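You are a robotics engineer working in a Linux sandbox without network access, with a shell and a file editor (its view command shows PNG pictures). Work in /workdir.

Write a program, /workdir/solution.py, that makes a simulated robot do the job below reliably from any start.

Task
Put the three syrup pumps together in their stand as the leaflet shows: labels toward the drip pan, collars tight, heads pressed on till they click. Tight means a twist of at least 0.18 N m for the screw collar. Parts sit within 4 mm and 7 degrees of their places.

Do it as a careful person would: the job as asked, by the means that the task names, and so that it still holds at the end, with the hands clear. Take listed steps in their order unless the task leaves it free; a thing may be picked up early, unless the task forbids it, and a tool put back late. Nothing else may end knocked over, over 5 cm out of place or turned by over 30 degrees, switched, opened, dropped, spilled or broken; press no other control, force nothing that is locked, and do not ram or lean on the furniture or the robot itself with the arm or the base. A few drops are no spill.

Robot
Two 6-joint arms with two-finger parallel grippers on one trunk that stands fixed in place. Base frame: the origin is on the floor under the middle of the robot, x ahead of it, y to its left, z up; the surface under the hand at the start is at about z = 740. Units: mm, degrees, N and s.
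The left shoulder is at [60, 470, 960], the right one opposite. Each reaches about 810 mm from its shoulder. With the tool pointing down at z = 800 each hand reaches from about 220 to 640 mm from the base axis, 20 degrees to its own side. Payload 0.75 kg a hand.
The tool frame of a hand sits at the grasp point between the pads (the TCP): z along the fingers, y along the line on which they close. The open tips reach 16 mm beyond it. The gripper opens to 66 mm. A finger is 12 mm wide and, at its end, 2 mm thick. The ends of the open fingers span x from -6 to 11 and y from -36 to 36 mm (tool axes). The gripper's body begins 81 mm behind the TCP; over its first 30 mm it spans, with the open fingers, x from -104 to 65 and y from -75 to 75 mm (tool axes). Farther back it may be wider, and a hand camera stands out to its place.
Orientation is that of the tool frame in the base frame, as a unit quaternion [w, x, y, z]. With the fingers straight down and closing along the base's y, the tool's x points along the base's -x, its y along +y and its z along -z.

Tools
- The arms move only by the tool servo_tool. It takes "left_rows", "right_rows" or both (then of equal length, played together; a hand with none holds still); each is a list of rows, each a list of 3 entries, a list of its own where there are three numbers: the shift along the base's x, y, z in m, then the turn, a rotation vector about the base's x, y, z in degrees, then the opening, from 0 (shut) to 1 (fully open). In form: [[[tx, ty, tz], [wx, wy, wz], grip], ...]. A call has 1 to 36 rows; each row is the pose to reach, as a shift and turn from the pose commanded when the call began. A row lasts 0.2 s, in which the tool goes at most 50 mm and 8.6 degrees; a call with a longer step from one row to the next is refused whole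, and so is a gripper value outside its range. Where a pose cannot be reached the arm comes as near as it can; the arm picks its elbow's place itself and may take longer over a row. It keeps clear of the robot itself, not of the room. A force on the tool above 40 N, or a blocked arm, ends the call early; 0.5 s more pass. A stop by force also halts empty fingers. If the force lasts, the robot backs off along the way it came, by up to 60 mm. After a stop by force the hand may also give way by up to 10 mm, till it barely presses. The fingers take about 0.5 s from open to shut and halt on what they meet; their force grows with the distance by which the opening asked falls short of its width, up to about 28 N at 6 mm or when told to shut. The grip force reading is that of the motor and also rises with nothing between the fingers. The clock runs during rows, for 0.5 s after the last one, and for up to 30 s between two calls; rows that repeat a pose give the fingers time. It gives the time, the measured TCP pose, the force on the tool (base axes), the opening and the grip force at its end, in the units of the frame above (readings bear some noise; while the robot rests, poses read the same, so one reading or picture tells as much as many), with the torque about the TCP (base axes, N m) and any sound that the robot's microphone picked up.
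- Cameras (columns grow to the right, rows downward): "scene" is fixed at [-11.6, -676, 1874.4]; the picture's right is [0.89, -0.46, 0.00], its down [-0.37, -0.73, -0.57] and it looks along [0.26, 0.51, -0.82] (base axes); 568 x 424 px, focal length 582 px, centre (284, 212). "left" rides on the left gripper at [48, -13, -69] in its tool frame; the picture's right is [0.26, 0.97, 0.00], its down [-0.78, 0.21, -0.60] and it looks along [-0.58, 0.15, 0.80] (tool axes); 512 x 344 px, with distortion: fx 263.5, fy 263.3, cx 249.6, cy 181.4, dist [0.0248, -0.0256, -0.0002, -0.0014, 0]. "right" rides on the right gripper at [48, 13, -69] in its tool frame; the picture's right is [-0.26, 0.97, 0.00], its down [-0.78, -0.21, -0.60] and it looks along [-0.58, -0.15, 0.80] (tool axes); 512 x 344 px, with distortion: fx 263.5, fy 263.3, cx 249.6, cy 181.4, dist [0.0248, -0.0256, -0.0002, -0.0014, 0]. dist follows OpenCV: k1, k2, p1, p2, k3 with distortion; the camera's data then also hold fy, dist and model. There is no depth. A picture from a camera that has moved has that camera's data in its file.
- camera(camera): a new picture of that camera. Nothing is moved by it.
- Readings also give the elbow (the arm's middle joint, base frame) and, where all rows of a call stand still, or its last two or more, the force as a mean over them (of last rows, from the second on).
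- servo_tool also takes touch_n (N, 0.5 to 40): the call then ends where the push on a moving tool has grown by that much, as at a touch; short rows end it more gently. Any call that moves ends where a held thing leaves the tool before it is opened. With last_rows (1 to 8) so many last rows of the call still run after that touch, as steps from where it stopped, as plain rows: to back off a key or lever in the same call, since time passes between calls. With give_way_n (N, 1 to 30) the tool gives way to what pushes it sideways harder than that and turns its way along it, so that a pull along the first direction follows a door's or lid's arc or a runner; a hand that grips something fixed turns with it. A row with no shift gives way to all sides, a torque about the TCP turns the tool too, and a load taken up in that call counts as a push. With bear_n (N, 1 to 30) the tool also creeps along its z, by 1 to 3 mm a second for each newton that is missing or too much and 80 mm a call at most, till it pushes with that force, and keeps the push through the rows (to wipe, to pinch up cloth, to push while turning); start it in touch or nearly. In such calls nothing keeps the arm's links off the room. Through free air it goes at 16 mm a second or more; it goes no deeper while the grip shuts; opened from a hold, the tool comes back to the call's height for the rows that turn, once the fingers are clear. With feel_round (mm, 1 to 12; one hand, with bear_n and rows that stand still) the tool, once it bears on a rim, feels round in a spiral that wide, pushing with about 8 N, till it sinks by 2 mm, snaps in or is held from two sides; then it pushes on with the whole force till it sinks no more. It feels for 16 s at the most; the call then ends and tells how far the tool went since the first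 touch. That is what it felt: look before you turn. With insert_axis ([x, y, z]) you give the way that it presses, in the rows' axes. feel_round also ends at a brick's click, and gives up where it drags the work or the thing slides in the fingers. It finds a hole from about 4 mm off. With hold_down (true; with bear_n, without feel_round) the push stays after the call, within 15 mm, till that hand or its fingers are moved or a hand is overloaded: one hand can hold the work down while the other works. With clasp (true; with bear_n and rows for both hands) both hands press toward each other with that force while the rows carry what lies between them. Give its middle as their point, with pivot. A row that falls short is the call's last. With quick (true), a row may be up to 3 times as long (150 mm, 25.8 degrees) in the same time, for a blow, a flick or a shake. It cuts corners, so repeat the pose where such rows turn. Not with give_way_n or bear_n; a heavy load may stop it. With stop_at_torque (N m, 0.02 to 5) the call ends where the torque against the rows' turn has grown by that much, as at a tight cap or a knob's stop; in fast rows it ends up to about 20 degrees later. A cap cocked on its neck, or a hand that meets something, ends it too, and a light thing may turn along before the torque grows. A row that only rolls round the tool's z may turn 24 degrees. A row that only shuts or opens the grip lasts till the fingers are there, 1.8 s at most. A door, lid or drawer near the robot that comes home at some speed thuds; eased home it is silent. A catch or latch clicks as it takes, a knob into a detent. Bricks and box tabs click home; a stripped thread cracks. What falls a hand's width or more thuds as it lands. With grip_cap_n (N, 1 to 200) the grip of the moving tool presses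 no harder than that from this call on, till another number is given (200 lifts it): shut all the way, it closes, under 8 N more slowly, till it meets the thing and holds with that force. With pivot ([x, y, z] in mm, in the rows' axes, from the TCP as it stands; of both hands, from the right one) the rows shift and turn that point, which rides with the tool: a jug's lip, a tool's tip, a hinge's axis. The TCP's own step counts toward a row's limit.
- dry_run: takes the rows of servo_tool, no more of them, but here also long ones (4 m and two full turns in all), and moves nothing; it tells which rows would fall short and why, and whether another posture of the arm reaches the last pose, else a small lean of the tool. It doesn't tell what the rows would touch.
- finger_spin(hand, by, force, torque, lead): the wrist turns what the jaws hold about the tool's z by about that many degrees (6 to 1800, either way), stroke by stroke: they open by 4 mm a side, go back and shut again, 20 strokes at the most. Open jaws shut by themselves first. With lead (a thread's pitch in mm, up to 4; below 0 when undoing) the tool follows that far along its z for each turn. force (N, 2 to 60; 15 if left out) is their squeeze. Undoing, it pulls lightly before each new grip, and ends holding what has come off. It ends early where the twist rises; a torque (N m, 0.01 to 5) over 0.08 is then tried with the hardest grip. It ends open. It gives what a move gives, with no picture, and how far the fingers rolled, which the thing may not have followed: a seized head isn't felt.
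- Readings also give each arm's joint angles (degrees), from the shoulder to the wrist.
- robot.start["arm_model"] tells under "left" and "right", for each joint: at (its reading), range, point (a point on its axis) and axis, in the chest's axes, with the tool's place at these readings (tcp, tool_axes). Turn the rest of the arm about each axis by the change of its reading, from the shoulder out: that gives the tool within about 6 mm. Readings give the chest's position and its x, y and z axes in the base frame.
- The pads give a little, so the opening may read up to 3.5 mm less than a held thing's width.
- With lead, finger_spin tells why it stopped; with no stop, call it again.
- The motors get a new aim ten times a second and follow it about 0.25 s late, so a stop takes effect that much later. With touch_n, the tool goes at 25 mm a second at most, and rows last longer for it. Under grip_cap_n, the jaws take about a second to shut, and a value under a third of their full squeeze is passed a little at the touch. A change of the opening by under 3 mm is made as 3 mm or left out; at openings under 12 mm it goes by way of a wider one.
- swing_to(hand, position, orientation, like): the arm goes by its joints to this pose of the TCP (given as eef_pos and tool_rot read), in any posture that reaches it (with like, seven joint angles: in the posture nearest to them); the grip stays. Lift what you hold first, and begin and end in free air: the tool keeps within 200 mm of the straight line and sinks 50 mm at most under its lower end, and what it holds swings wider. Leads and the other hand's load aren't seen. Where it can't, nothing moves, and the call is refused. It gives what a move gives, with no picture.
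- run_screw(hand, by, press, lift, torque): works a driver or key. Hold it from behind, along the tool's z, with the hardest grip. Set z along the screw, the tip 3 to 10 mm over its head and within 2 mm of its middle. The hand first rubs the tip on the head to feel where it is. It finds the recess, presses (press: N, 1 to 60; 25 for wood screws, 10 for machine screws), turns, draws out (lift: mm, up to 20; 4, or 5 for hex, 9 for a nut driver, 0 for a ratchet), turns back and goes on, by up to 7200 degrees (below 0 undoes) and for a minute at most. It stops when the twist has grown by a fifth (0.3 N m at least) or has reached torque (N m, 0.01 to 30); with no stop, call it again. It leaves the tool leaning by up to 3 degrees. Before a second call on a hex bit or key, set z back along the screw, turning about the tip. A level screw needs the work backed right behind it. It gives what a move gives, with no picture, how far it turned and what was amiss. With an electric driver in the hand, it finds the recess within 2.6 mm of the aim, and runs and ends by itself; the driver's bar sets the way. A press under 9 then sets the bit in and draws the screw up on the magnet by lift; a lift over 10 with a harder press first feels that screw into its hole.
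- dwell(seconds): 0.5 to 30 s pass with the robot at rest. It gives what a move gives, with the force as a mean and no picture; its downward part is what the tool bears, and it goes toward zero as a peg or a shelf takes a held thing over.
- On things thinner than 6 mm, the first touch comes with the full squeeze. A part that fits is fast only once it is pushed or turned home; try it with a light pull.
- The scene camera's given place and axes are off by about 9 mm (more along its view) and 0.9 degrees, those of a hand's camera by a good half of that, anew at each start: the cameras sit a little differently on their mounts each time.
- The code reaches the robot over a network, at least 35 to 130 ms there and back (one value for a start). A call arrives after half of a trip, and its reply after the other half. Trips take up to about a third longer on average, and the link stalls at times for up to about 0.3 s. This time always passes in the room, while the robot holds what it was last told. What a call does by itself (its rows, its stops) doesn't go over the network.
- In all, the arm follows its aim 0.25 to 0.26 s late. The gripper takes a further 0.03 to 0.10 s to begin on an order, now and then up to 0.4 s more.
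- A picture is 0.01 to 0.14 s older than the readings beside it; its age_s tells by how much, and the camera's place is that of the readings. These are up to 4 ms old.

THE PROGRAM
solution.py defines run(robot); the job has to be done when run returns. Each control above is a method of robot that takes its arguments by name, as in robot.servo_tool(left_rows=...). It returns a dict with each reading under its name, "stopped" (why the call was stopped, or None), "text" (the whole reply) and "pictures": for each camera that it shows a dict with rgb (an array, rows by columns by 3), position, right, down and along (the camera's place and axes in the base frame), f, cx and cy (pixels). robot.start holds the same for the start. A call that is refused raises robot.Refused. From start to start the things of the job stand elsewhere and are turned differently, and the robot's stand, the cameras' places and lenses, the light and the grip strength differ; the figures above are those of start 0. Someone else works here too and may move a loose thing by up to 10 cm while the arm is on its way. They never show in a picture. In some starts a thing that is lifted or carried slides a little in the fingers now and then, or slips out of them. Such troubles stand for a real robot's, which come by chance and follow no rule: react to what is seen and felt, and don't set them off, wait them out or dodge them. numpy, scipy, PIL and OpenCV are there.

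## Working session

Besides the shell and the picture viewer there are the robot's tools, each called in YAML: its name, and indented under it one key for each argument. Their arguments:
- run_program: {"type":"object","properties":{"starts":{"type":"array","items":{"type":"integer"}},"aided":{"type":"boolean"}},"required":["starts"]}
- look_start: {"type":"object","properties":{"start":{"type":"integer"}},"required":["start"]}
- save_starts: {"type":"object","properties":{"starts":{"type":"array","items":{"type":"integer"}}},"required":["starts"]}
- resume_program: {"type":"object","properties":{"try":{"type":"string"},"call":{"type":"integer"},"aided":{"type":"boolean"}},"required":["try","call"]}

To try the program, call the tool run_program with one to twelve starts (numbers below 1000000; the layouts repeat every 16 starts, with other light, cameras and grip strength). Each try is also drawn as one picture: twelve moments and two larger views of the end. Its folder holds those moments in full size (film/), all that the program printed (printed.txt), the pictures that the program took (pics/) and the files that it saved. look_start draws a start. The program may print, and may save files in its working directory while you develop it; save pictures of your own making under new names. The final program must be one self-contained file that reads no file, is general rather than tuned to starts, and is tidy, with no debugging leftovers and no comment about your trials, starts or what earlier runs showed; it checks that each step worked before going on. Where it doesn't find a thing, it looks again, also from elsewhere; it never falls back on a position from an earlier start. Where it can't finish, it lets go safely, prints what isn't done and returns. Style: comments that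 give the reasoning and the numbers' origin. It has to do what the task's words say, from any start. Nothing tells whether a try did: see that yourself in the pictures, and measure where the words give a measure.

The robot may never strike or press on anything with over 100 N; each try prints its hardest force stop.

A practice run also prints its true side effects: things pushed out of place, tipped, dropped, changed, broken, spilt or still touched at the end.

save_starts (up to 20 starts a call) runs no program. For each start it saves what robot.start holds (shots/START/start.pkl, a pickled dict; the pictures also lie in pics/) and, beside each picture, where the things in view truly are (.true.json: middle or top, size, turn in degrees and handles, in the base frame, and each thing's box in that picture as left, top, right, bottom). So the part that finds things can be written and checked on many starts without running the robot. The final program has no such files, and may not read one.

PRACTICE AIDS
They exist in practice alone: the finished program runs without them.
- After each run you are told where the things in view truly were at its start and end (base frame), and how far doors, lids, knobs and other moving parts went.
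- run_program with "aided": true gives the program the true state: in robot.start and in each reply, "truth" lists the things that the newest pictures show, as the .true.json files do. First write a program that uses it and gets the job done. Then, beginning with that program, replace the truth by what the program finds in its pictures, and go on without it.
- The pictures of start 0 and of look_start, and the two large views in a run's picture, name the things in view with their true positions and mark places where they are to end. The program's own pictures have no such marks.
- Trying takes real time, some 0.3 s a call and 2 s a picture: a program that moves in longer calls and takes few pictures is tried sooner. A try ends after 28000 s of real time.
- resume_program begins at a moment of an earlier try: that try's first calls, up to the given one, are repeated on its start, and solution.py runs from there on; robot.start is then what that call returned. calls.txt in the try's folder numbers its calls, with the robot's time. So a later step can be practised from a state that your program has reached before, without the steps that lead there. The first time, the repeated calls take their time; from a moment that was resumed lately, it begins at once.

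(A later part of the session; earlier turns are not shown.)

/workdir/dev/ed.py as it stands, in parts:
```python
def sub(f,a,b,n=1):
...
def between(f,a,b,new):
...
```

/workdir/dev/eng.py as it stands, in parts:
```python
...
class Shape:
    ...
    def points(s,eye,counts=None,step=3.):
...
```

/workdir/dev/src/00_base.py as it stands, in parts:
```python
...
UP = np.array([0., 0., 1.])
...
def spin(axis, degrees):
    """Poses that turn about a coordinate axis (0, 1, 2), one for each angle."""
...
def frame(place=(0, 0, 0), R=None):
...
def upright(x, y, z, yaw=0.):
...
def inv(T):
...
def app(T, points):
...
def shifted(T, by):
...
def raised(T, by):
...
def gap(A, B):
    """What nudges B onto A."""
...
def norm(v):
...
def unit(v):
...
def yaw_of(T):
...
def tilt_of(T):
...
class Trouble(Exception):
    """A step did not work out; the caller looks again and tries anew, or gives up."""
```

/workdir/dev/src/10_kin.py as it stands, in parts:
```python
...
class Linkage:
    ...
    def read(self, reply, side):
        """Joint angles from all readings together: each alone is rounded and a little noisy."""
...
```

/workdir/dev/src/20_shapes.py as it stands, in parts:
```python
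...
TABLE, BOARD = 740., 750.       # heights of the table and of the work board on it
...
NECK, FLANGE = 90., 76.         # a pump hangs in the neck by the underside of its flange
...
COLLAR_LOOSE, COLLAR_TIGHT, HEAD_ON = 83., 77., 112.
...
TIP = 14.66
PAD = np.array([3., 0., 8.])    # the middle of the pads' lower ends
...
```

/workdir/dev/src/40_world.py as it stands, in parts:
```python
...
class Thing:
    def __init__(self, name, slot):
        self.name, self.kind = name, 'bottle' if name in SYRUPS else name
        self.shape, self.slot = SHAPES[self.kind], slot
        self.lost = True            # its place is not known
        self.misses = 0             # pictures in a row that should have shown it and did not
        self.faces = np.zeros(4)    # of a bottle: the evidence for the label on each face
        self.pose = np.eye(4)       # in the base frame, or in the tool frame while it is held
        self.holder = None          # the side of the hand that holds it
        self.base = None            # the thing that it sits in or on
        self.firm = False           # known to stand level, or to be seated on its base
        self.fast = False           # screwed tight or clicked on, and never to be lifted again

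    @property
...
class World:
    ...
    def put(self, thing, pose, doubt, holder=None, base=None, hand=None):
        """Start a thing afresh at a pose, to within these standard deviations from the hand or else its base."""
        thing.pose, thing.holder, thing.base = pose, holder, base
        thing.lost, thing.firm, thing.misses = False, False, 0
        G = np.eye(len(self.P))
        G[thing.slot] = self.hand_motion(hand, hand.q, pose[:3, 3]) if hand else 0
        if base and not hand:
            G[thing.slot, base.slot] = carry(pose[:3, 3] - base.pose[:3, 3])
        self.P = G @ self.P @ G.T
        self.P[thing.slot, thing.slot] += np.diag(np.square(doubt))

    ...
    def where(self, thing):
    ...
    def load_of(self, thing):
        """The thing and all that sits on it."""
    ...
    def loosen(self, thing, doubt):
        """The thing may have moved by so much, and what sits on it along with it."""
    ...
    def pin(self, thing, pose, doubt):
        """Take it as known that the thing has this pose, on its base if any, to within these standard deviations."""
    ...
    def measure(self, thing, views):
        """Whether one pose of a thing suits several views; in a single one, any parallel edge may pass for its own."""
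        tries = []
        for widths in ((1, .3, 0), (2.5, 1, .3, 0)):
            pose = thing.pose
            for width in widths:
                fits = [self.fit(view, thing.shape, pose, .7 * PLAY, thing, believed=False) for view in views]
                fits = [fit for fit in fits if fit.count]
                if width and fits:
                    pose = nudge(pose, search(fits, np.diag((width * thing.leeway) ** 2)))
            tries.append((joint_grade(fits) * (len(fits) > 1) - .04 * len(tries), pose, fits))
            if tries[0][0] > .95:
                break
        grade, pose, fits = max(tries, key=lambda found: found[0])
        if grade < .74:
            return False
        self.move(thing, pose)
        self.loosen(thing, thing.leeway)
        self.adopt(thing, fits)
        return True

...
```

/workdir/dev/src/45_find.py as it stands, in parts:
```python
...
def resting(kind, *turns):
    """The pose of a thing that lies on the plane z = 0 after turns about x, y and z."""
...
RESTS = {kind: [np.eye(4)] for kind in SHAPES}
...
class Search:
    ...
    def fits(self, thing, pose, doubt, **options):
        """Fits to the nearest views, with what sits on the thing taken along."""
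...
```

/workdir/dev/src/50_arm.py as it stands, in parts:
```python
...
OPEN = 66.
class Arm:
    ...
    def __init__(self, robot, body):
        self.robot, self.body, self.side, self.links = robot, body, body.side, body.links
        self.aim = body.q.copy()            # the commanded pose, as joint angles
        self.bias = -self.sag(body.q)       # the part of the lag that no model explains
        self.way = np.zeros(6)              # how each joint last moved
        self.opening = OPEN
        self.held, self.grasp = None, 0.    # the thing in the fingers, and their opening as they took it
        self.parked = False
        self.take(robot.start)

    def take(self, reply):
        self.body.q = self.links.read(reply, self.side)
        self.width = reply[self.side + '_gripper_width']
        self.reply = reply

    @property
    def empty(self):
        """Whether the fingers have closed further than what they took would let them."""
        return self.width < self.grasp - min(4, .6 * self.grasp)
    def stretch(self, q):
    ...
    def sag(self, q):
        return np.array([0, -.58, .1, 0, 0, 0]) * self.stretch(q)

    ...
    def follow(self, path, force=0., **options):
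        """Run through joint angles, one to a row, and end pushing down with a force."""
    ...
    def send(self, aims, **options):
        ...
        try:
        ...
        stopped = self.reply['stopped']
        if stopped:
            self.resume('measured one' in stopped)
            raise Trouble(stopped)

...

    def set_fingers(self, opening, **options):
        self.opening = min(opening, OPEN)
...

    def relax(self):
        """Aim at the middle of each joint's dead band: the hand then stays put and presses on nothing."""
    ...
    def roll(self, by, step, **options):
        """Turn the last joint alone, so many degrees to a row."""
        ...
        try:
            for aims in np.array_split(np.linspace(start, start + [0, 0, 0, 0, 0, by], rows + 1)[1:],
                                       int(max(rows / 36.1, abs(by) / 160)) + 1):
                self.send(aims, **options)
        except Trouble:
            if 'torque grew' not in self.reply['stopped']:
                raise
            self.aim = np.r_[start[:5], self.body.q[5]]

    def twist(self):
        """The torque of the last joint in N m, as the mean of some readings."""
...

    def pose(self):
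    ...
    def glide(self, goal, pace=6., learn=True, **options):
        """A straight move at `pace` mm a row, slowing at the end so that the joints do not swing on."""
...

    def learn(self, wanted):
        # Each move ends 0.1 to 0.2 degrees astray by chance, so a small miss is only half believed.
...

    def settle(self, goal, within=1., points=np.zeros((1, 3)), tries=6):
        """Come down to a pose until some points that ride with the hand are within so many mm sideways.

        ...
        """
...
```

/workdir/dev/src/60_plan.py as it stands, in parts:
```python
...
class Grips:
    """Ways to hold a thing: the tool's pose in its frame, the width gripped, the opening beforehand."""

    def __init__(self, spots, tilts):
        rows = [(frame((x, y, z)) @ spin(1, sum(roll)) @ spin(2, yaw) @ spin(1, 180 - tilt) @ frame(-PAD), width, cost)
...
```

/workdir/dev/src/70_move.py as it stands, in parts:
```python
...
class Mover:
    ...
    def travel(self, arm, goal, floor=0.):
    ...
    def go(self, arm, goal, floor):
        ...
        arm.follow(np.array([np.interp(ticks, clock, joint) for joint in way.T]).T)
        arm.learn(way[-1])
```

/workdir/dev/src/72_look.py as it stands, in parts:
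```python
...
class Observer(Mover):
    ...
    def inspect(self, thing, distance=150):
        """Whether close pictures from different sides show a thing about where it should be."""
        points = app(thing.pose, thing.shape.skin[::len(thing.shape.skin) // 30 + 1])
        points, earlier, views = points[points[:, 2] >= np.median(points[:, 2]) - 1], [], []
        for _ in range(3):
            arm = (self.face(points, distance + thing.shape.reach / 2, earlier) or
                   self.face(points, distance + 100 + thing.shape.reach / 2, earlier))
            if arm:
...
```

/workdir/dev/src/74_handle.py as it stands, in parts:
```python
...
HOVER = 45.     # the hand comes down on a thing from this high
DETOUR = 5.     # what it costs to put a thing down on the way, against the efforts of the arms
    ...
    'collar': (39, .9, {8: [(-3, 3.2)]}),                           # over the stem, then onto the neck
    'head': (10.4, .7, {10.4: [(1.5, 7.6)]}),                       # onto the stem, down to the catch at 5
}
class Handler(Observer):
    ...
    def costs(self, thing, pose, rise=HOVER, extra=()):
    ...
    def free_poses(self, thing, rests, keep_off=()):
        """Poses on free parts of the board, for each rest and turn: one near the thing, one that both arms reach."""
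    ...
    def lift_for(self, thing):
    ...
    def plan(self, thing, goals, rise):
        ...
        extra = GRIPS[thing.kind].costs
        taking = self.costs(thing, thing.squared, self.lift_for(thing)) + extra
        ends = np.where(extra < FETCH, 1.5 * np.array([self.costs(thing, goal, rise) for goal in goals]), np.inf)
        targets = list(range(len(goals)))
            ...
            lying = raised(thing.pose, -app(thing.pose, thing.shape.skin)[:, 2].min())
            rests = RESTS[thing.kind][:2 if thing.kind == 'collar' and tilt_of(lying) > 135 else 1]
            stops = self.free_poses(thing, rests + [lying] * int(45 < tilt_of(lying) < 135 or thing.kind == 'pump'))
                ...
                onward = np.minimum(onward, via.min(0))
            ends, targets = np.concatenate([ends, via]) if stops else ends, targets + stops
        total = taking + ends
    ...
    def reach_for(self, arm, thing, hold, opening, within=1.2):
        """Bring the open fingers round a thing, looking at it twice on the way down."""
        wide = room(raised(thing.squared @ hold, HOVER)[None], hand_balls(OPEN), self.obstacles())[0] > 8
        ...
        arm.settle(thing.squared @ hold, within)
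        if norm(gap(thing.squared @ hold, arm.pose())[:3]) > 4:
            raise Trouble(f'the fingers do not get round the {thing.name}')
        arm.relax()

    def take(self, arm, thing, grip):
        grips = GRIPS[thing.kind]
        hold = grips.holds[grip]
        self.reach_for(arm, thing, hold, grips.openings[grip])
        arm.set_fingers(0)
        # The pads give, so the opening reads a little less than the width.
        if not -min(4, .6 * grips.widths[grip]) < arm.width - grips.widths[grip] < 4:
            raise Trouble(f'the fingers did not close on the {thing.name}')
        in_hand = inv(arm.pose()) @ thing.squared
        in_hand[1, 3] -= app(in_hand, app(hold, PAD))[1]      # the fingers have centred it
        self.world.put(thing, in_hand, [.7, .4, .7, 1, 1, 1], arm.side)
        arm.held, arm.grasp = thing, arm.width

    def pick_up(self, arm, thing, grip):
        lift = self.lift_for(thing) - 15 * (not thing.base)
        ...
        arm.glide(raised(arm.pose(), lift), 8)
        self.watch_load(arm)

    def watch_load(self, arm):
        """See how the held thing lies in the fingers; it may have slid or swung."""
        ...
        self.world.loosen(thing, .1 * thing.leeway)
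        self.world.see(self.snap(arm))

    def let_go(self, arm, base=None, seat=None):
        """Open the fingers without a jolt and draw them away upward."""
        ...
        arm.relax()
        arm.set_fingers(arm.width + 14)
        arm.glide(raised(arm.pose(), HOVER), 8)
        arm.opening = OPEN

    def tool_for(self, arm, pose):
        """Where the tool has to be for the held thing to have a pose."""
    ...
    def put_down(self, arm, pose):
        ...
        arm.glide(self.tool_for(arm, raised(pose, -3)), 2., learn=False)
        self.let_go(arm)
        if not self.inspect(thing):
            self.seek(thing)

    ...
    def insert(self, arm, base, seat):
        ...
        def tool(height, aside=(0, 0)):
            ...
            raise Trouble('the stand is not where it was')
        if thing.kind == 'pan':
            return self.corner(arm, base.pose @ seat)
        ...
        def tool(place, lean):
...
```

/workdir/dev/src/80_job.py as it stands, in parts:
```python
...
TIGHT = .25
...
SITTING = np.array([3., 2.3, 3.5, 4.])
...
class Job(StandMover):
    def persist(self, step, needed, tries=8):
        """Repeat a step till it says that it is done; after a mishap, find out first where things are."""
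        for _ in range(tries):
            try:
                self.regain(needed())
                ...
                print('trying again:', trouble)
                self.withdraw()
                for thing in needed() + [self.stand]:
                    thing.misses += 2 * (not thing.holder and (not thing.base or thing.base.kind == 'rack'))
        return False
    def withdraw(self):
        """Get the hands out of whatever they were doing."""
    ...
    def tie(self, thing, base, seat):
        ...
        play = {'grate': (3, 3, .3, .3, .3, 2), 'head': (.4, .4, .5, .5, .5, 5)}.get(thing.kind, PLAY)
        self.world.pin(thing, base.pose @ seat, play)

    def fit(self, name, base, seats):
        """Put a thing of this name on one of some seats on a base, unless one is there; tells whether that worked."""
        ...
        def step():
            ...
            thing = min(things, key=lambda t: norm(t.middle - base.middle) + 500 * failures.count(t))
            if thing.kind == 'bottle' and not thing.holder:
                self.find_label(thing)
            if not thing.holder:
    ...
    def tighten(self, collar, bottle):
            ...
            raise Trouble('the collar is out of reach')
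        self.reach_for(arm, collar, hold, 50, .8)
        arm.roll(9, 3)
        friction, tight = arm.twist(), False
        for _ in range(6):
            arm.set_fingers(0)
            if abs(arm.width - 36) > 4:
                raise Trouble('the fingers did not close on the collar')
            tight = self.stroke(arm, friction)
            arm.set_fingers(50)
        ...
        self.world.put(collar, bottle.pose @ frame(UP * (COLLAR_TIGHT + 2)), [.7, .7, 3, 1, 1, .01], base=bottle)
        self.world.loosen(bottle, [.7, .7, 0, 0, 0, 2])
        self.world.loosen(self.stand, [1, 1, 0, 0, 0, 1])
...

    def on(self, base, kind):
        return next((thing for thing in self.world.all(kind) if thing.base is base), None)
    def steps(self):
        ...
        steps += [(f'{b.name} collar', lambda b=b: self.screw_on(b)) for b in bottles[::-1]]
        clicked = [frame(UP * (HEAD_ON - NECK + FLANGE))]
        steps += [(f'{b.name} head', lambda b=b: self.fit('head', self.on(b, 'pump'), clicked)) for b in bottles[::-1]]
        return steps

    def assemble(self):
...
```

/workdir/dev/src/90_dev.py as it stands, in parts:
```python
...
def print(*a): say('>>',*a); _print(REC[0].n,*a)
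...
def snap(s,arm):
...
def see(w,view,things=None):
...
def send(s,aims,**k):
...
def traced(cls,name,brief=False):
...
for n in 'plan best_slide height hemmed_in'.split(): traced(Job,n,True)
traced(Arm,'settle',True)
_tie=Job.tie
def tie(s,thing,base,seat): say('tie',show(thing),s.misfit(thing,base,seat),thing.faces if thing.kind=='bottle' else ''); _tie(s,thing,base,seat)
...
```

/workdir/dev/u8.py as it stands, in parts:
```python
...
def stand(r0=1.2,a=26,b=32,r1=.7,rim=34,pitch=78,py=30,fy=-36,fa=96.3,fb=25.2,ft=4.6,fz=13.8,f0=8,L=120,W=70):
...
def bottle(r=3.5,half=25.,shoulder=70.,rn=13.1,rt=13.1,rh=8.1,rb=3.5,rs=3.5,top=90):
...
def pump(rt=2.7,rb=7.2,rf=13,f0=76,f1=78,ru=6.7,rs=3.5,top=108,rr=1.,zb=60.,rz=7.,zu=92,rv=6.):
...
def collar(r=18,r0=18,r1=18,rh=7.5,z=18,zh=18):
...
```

```bash
cd /workdir/dev; cp -r src src_029; cat > e1.py <<'E'
exec(open('/workdir/dev/ed.py').read())
# ---- arm
between('50_arm.py',"        self.aim = body.q.copy() ","        self.opening = OPEN","")
sub('50_arm.py',"""        self.take(robot.start)

""","""        self.take(robot.start)
        self.resume()

    def resume(self):
        \"\"\"At the start and after a stop, the arm hangs at rest under its command.\"\"\"
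        self.aim = self.body.q + self.sag(self.body.q)      # the commanded pose, as joint angles
        self.way = np.zeros(6)                              # how each joint last moved
        self.bias = self.free_bias = np.zeros(6)            # the lag that no model explains: now, and in free air

""")
sub('50_arm.py',"return np.array([0, -.58, .1, 0, 0, 0]) * self.stretch(q)","return np.array([0, -.58, .1, 0, 0, 0]) * self.stretch(q) - [0, .8, .4, 0, 0, 0]")
between('50_arm.py',"        if stopped:\n","    def set_fingers","""        if stopped and 'torque grew' not in stopped:
            self.resume()
            raise Trouble(stopped)

""")
between('50_arm.py',"        try:\n            for aims in np.array_split","    def twist","""        for aims in np.array_split(np.linspace(start, start + [0, 0, 0, 0, 0, by], rows + 1)[1:],
                                   int(max(rows / 36.1, abs(by) / 160)) + 1):
            self.send(aims, **options)
            if self.reply['stopped']:
                self.aim = np.r_[start[:5], self.body.q[5]]
                break

""")
between('50_arm.py',"    def learn(self, wanted):","    def settle","""    def learn(self, wanted, free=False):
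        \"\"\"Aim off by the last miss. Near things it may be a touch, so there the push is kept to some 10 N.\"\"\"
        # Each move ends 0.1 to 0.2 degrees astray by chance, so a small miss is only half believed.
        miss = wanted - self.body.q
        bias = self.bias + np.clip(miss, -2, 2) * np.where(np.abs(miss) > .35, .85, .5)
        self.free_bias = bias if free else self.free_bias
        self.bias = np.clip(bias, self.free_bias - .9, self.free_bias + .9)

""")
between('50_arm.py',"        for _ in range(tries):\n",None,"""        bias, blocked = self.bias, 0
        for _ in range(tries):
            self.follow([q + back * share for share in (1, 1, .5, .15, 0)])
            self.learn(q)
            miss = app(goal, points) - app(self.pose(), points)
            if norm(miss[:, :2]).max() < within and np.abs(miss[:, 2]).max() < 2 and norm(gap(goal, self.pose())[3:]) < 1:
                return
            blocked += miss[:, 2].mean() < -2.5
            if blocked == 3:
                self.bias = bias
                return
""")
sub('70_move.py',"arm.learn(way[-1])","arm.learn(way[-1], free=True)")
# ---- grips
between('60_plan.py',"    def __init__(self, spots, tilts):",None,'''    def __init__(self, *spots):
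        rows = [(frame(place) @ spin(1, sum(roll)) @ spin(2, yaw) @ spin(1, 180 - lean) @ frame(-PAD), width, cost)
                for place, yaws, leans, width, cost, *roll in spots for yaw in yaws for lean in leans]
        self.holds, self.widths, self.costs = (np.array(column) for column in zip(*rows))
        self.openings = np.minimum(self.widths + 16, OPEN)

    def likeness(self, grip):
        """1 for the grips that put the fingers where this one does, falling to 0 some 25 degrees or 4 mm away."""
        apart = inv(self.holds[grip] @ frame(PAD)) @ self.holds @ frame(PAD)
        turned = np.degrees(np.arccos(np.minimum(np.abs(apart[:, 1, 1]), 1))) + tilt_of(apart)
        return np.exp(-(turned / 25) ** 2 - (norm(apart[:, :3, 3]) / 4) ** 2)


FETCH = 5       # the cost of a grip that serves to fetch a part, but not to fit it
AROUND = np.arange(0, 360, 15)
ALONG, ACROSS = (0, 180), (90, 270)     # the fingers close along the part's y, or across it
LEANS = (0, 10, 20, 28, 36, 44, -12)
ANY_LEAN = LEANS + (50, -28, -46, -54, -62, -76, -90, 62, 76, 90, 105, 120, 134, 180, -160, -136, -118)
# Each spot: where the pads go, the hand's turns and leans, the width there, a cost, and maybe a roll of the hand.
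GRIPS = {
    'stand': Grips(*[((x, 30, 25), ACROSS, LEANS, 26, .3) for x in (-39, 39)],
                   *[((x, 1.2, 25), ALONG, LEANS, 6, abs(x) / 39) for x in (-78, 0, 78)], ((0, 58.8, 25), ALONG, LEANS, 6, 1.5)),
    'rack': Grips(*[((x, 0, 82), ALONG, LEANS, 44, abs(x) / 60) for x in (-60, -25, 25, 60)]),
    # By the neck, or, to stand it up again, by the body near its centre of weight.
    'bottle': Grips(((0, 0, 81), AROUND, ANY_LEAN, 26, 0), ((0, 0, 50), ALONG + ACROSS, ANY_LEAN, 50, 2)),
    # Round the whole pan the rear finger would meet the bottles, so it is pinched by a wall.
    'pan': Grips(*[((x, y, 14), ALONG, LEANS, 2, abs(x) / 40) for x in (-35, 0, 35) for y in (-23, 23)]),
    'grate': Grips(((0, 0, 22), ALONG, LEANS, 11, 0), ((0, 0, 22), ACROSS, LEANS, 28, .5)),
    'pump': Grips(((0, 0, 89), AROUND, ANY_LEAN, 13.4, 0)),
    # The highest grips are for a part beside the board, whose edge would stop the fingertips.
    'collar': Grips(((0, 0, 11), AROUND, ANY_LEAN, 36, 0), ((0, 0, 7.5), AROUND[::2], ANY_LEAN, 36, 1),
                    ((0, 0, 18), AROUND[::2], ANY_LEAN, 36, 3)),
    # The fingers keep 55 degrees or more away from the spout; on a head that lies, one finger passes beside it.
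    'head': Grips(((0, 0, 13), [a + b for a in ACROSS for b in range(-36, 37, 12)], ANY_LEAN, 24, 0),
                  ((0, 0, 18.5), [a + b for a in ACROSS for b in (-24, 0, 24)], ANY_LEAN, 24, 3),
                  ((0, 0, 5.5), ALONG, (-136, -118, -105, -90, -76, -62, 76, 90, 105, 120, 134), 24, FETCH),
                  ((0, 0, 5.5), (12, 168), (-118, -90, -76, -62, 105, 120), 24, FETCH),
                  ((0, 0, 5.5), (192, 348), (-118, -105, 62, 76, 90, 120), 24, FETCH),
                  *[((0, -35, 17), ACROSS, ANY_LEAN, 5.4, FETCH, roll) for roll in range(-36, 37, 12)]),
}
# A head that is let go with this lean rights itself; it would fall over from about 43 degrees on.
RIGHTING = [resting('head', (1, lean)) for lean in (-27, 27)]


def come_to_rest(pose):
    """The pose that a thing takes after it is let go on the board."""
    return upright(*pose[:2, 3], BOARD, yaw_of(pose)) if 10 < tilt_of(pose) < 30 else pose
''')
# ---- world
sub('40_world.py',"        self.fast = False           # screwed tight or clicked on, and never to be lifted again\n",
"        self.fast = False           # screwed tight, clicked on or built upon, and never to be lifted again\n        self.shunned = 0.           # an extra cost for grips like those that failed where it now lies\n")
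sub('40_world.py',"thing.lost, thing.firm, thing.misses = False, False, 0","thing.lost, thing.firm, thing.misses, thing.shunned = False, False, 0, 0.")
sub('40_world.py',"        if grade < .74:","        if grade < (.67 if thing.kind == 'pump' and thing.base else .74):     # little of a pump shows above its base")
# ---- look
sub('72_look.py',"""        points, earlier, views = points[points[:, 2] >= np.median(points[:, 2]) - 1], [], []
""","""        points, earlier, views = points[points[:, 2] >= np.median(points[:, 2]) - 1], [], []
        # It may have been moved, so the fingertips stay 20 mm higher than it and all that it carries.
        floor = max(app(part.pose, part.shape.skin)[:, 2].max() for part in self.world.load_of(thing)) + TIP + 20
""")
sub('72_look.py',"""distance + thing.shape.reach / 2, earlier) or""","""distance + thing.shape.reach / 2, earlier, floor=floor) or""")
sub('72_look.py',"""distance + 100 + thing.shape.reach / 2, earlier))""","""distance + 100 + thing.shape.reach / 2, earlier, floor=floor))""")
# ---- handle
sub('74_handle.py',"{10.4: [(1.5, 7.6)]}","{10.4: [(1.5, 8.8)]}")
sub('74_handle.py',"self.lift_for(thing)) + extra\n","self.lift_for(thing)) + extra + thing.shunned\n")
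between('74_handle.py',"            rests = RESTS[thing.kind][:2 if","            ends, targets = np","""            rests = [rest for rest in RESTS[thing.kind] if tilt_of(rest) < tilt_of(lying) - 45] or RESTS[thing.kind][:1]
            if 45 < tilt_of(lying) < 135:
                rests = rests + [lying] + RIGHTING * (thing.kind == 'head')
            stops = self.free_poses(thing, rests + [lying] * (thing.kind == 'pump' and tilt_of(lying) < 45))
            there, onward = np.array([self.costs(thing, stop) for stop in stops]), ends.min(0)
            after = np.array([cost if come_to_rest(stop) is stop else self.costs(thing, come_to_rest(stop))
                              for stop, cost in zip(stops, there)])
            for _ in range(2 * len(stops[:1])):
                via = there + DETOUR + (after + extra + onward).min((1, 2), keepdims=True)
                onward = np.minimum(onward, via.min(0))
""")
between('74_handle.py',"        if norm(gap(thing.squared @ hold, arm.pose())[:3]) > 4:","        in_hand = inv","""        arm.relax()
        # A fingertip that stands on the board's edge leaves the hand a little high, which does no harm.
        miss = gap(arm.pose(), thing.squared @ hold)
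        return norm(miss[:2]) < 3.5 and -4 < miss[2] < 6

    def take(self, arm, thing, grip):
        grips = GRIPS[thing.kind]
        hold = grips.holds[grip]
        there = self.reach_for(arm, thing, hold, grips.openings[grip])
        if there:
            arm.set_fingers(0)
        # The pads give, so the opening reads a little less than the width.
        if not there or not -min(4, .6 * grips.widths[grip]) < arm.width - grips.widths[grip] < 4:
            thing.shunned = thing.shunned + 4 * grips.likeness(grip)
            raise Trouble(f'the fingers did not close on the {thing.name}')
""")
sub('74_handle.py','''"""Bring the open fingers round a thing, looking at it twice on the way down."""''','''"""Bring the open fingers round a thing, looking at it twice on the way down; tells whether they got there."""''')
sub('74_handle.py',"""        self.world.see(self.snap(arm))

    def let_go""","""        return self.world.see(self.snap(arm))

    def let_go""")
sub('74_handle.py',"""        arm.set_fingers(arm.width + 14)
        arm.glide(raised(arm.pose(), HOVER), 8)
""","""        arm.set_fingers(arm.width + 14)
        if thing.kind == 'head' and tilt_of(arm.pose()) < 150:
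            arm.glide(arm.pose() @ frame(-20 * UP))     # a finger may be under the spout
        arm.glide(raised(arm.pose(), HOVER), 8)
""")
sub('74_handle.py',"""        self.let_go(arm)
        if not self.inspect(thing):""","""        self.let_go(arm)
        thing.pose = come_to_rest(thing.pose)
        if not self.inspect(thing):""")
between('74_handle.py',"        self.watch_load(arm)\n        if self.stand.misses:","        if thing.kind == 'pan':","""        fits = self.watch_load(arm)
        if thing.kind == 'head' and not (base in fits and fits[base].count > 30):
            # Seen from above, the head hides the stem, so the hand steps back to show it.
            self.travel(arm, shifted(tool(clear + 35), -35 * unit(arm.pose()[:3, 0] * [1, 1, 0])))
            self.watch_load(arm)
            self.travel(arm, tool(clear + 20))
        if self.stand.misses:
            raise Trouble('the stand is not where it was')
""")
# ---- job
sub('80_job.py',"""                self.withdraw()
                for thing in needed() + [self.stand]:
""","""                touched = [self.stand] * any(norm(arm.pose()[:3, 3] - self.stand.middle) < 220 for arm in self.arms)
                self.withdraw()
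                for thing in needed() + touched:
""")
sub('80_job.py',"""        self.world.pin(thing, base.pose @ seat, play)
""","""        self.world.pin(thing, base.pose @ seat, play)
        base.fast |= thing.kind == 'pump'
""")
sub('80_job.py',"""            if thing.kind == 'bottle' and not thing.holder:
""","""            if thing.fast and name != 'head':
                return True
            if thing.kind == 'bottle' and not thing.holder:
""")
sub('80_job.py',"""        self.reach_for(arm, collar, hold, 50, .8)
        arm.roll(9, 3)
        friction, tight = arm.twist(), False
        for _ in range(6):
            arm.set_fingers(0)
            if abs(arm.width - 36) > 4:
                raise Trouble('the fingers did not close on the collar')
            tight""","""        if not self.reach_for(arm, collar, hold, 50, .8):
            raise Trouble('the fingers do not get round the collar')
        friction, tight = np.mean([self.turn(arm, by) for by in (6, 3)]), False
        for _ in range(6):
            arm.set_fingers(0)
            tight""")
between('80_job.py',"        self.world.loosen(bottle, [.7, .7, 0, 0, 0, 2])","    def on(self",'''        self.world.loosen(bottle, [.7, .7, 0, 0, 0, .8])
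        self.world.loosen(self.stand, [1, 1, 0, 0, 0, 1])
        seen = self.inspect(collar) or self.inspect(collar, 220)
        # A cocked collar jams too, so it must also be seen to have come all the way down.
        if tight and seen and (inv(bottle.pose) @ collar.pose)[2, 3] < COLLAR_TIGHT + SITTING[1]:
            self.tie(collar, bottle, frame(UP * COLLAR_TIGHT))
            collar.fast = self.on(bottle, 'pump').fast = True
        return collar.fast

    def turn(self, arm, by, **options):
        """Roll the wrist on, and give its torque after that."""
        if arm.opening == 0 and abs(arm.width - 35) > 3:
            raise Trouble('the fingers have not got the collar')
        arm.roll(by, 3, **options)
        return arm.twist()

    def stroke(self, arm, friction):
        """One stroke of the wrist: briskly while the collar runs free, then by degrees till it is tight."""
        while arm.aim[5] < 146:
            twist = self.turn(arm, min(105, 148 - arm.aim[5]), stop_at_torque=.12) - friction
            if twist > .07 or 'torque grew' in arm.reply['text']:
                twists = [0.]
                while len(twists) < 5 or twists[-1] > .07:
                    twists.append(self.turn(arm, 1.5) - friction)
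                    # One reading is uncertain by 0.03 N m, so it takes a high one or two in a row.
                    if twists[-1] > TIGHT + .06 or np.mean(twists[-2:]) > TIGHT:
                        print('twist', np.round(friction, 2), np.round(twists, 2))
                        return True
                    if len(twists) == 15:   # the pads slip
                        print('twist', np.round(friction, 2), np.round(twists, 2))
                        return np.mean(twists[-6:]) > .2
        return False

''')
sub('80_job.py',"""        clicked = [frame(UP * (HEAD_ON - NECK + FLANGE))]
        steps += [(f'{b.name} head', lambda b=b: self.fit('head', self.on(b, 'pump'), clicked)) for b in bottles[::-1]]
        return steps
""","""        steps += [(f'{b.name} head', lambda b=b: self.press_on(self.on(b, 'pump'))) for b in bottles[::-1]]
        return steps
""")
sub('80_job.py',"""    def on(self""",'''    def press_on(self, pump):
        """Click a head onto a pump, with its spout over the pan."""
        return self.fit('head', pump, [upright(0, 0, HEAD_ON - NECK + FLANGE, yaw_of(inv(pump.pose) @ self.stand.pose))])

    def on(self''')
sub('90_dev.py',"traced(Arm,'settle',True)\n","")
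E
python3 e1.py && ./build.sh; grep -n "settle\|reach_for" src/*.py | grep -v 90_dev | cut -c1-170; cat build.sh
```

```text
src/50_arm.py:138:    def settle(self, goal, within=1., points=np.zeros((1, 3)), tries=6):
src/74_handle.py:93:    def reach_for(self, arm, thing, hold, opening, within=1.2):
src/74_handle.py:107:        arm.settle(thing.squared @ hold, within)
src/74_handle.py:116:        there = self.reach_for(arm, thing, hold, grips.openings[grip])
src/74_handle.py:223:                    arm.settle(tool(gate + 3, aside), min(play, 1.2), app(thing.pose, corners + UP * (max(gates) - gate)))
src/74_handle.py:244:        arm.settle(tool((-6, -5, 9), dipped), 1.5)
src/80_job.py:201:        if not self.reach_for(arm, collar, hold, 50, .8):
#!/bin/bash
cd /workdir; cat dev/src/[0-9]*.py "$@" > solution.py; python -c "compile(open('solution.py').read(),'s','exec')"
```

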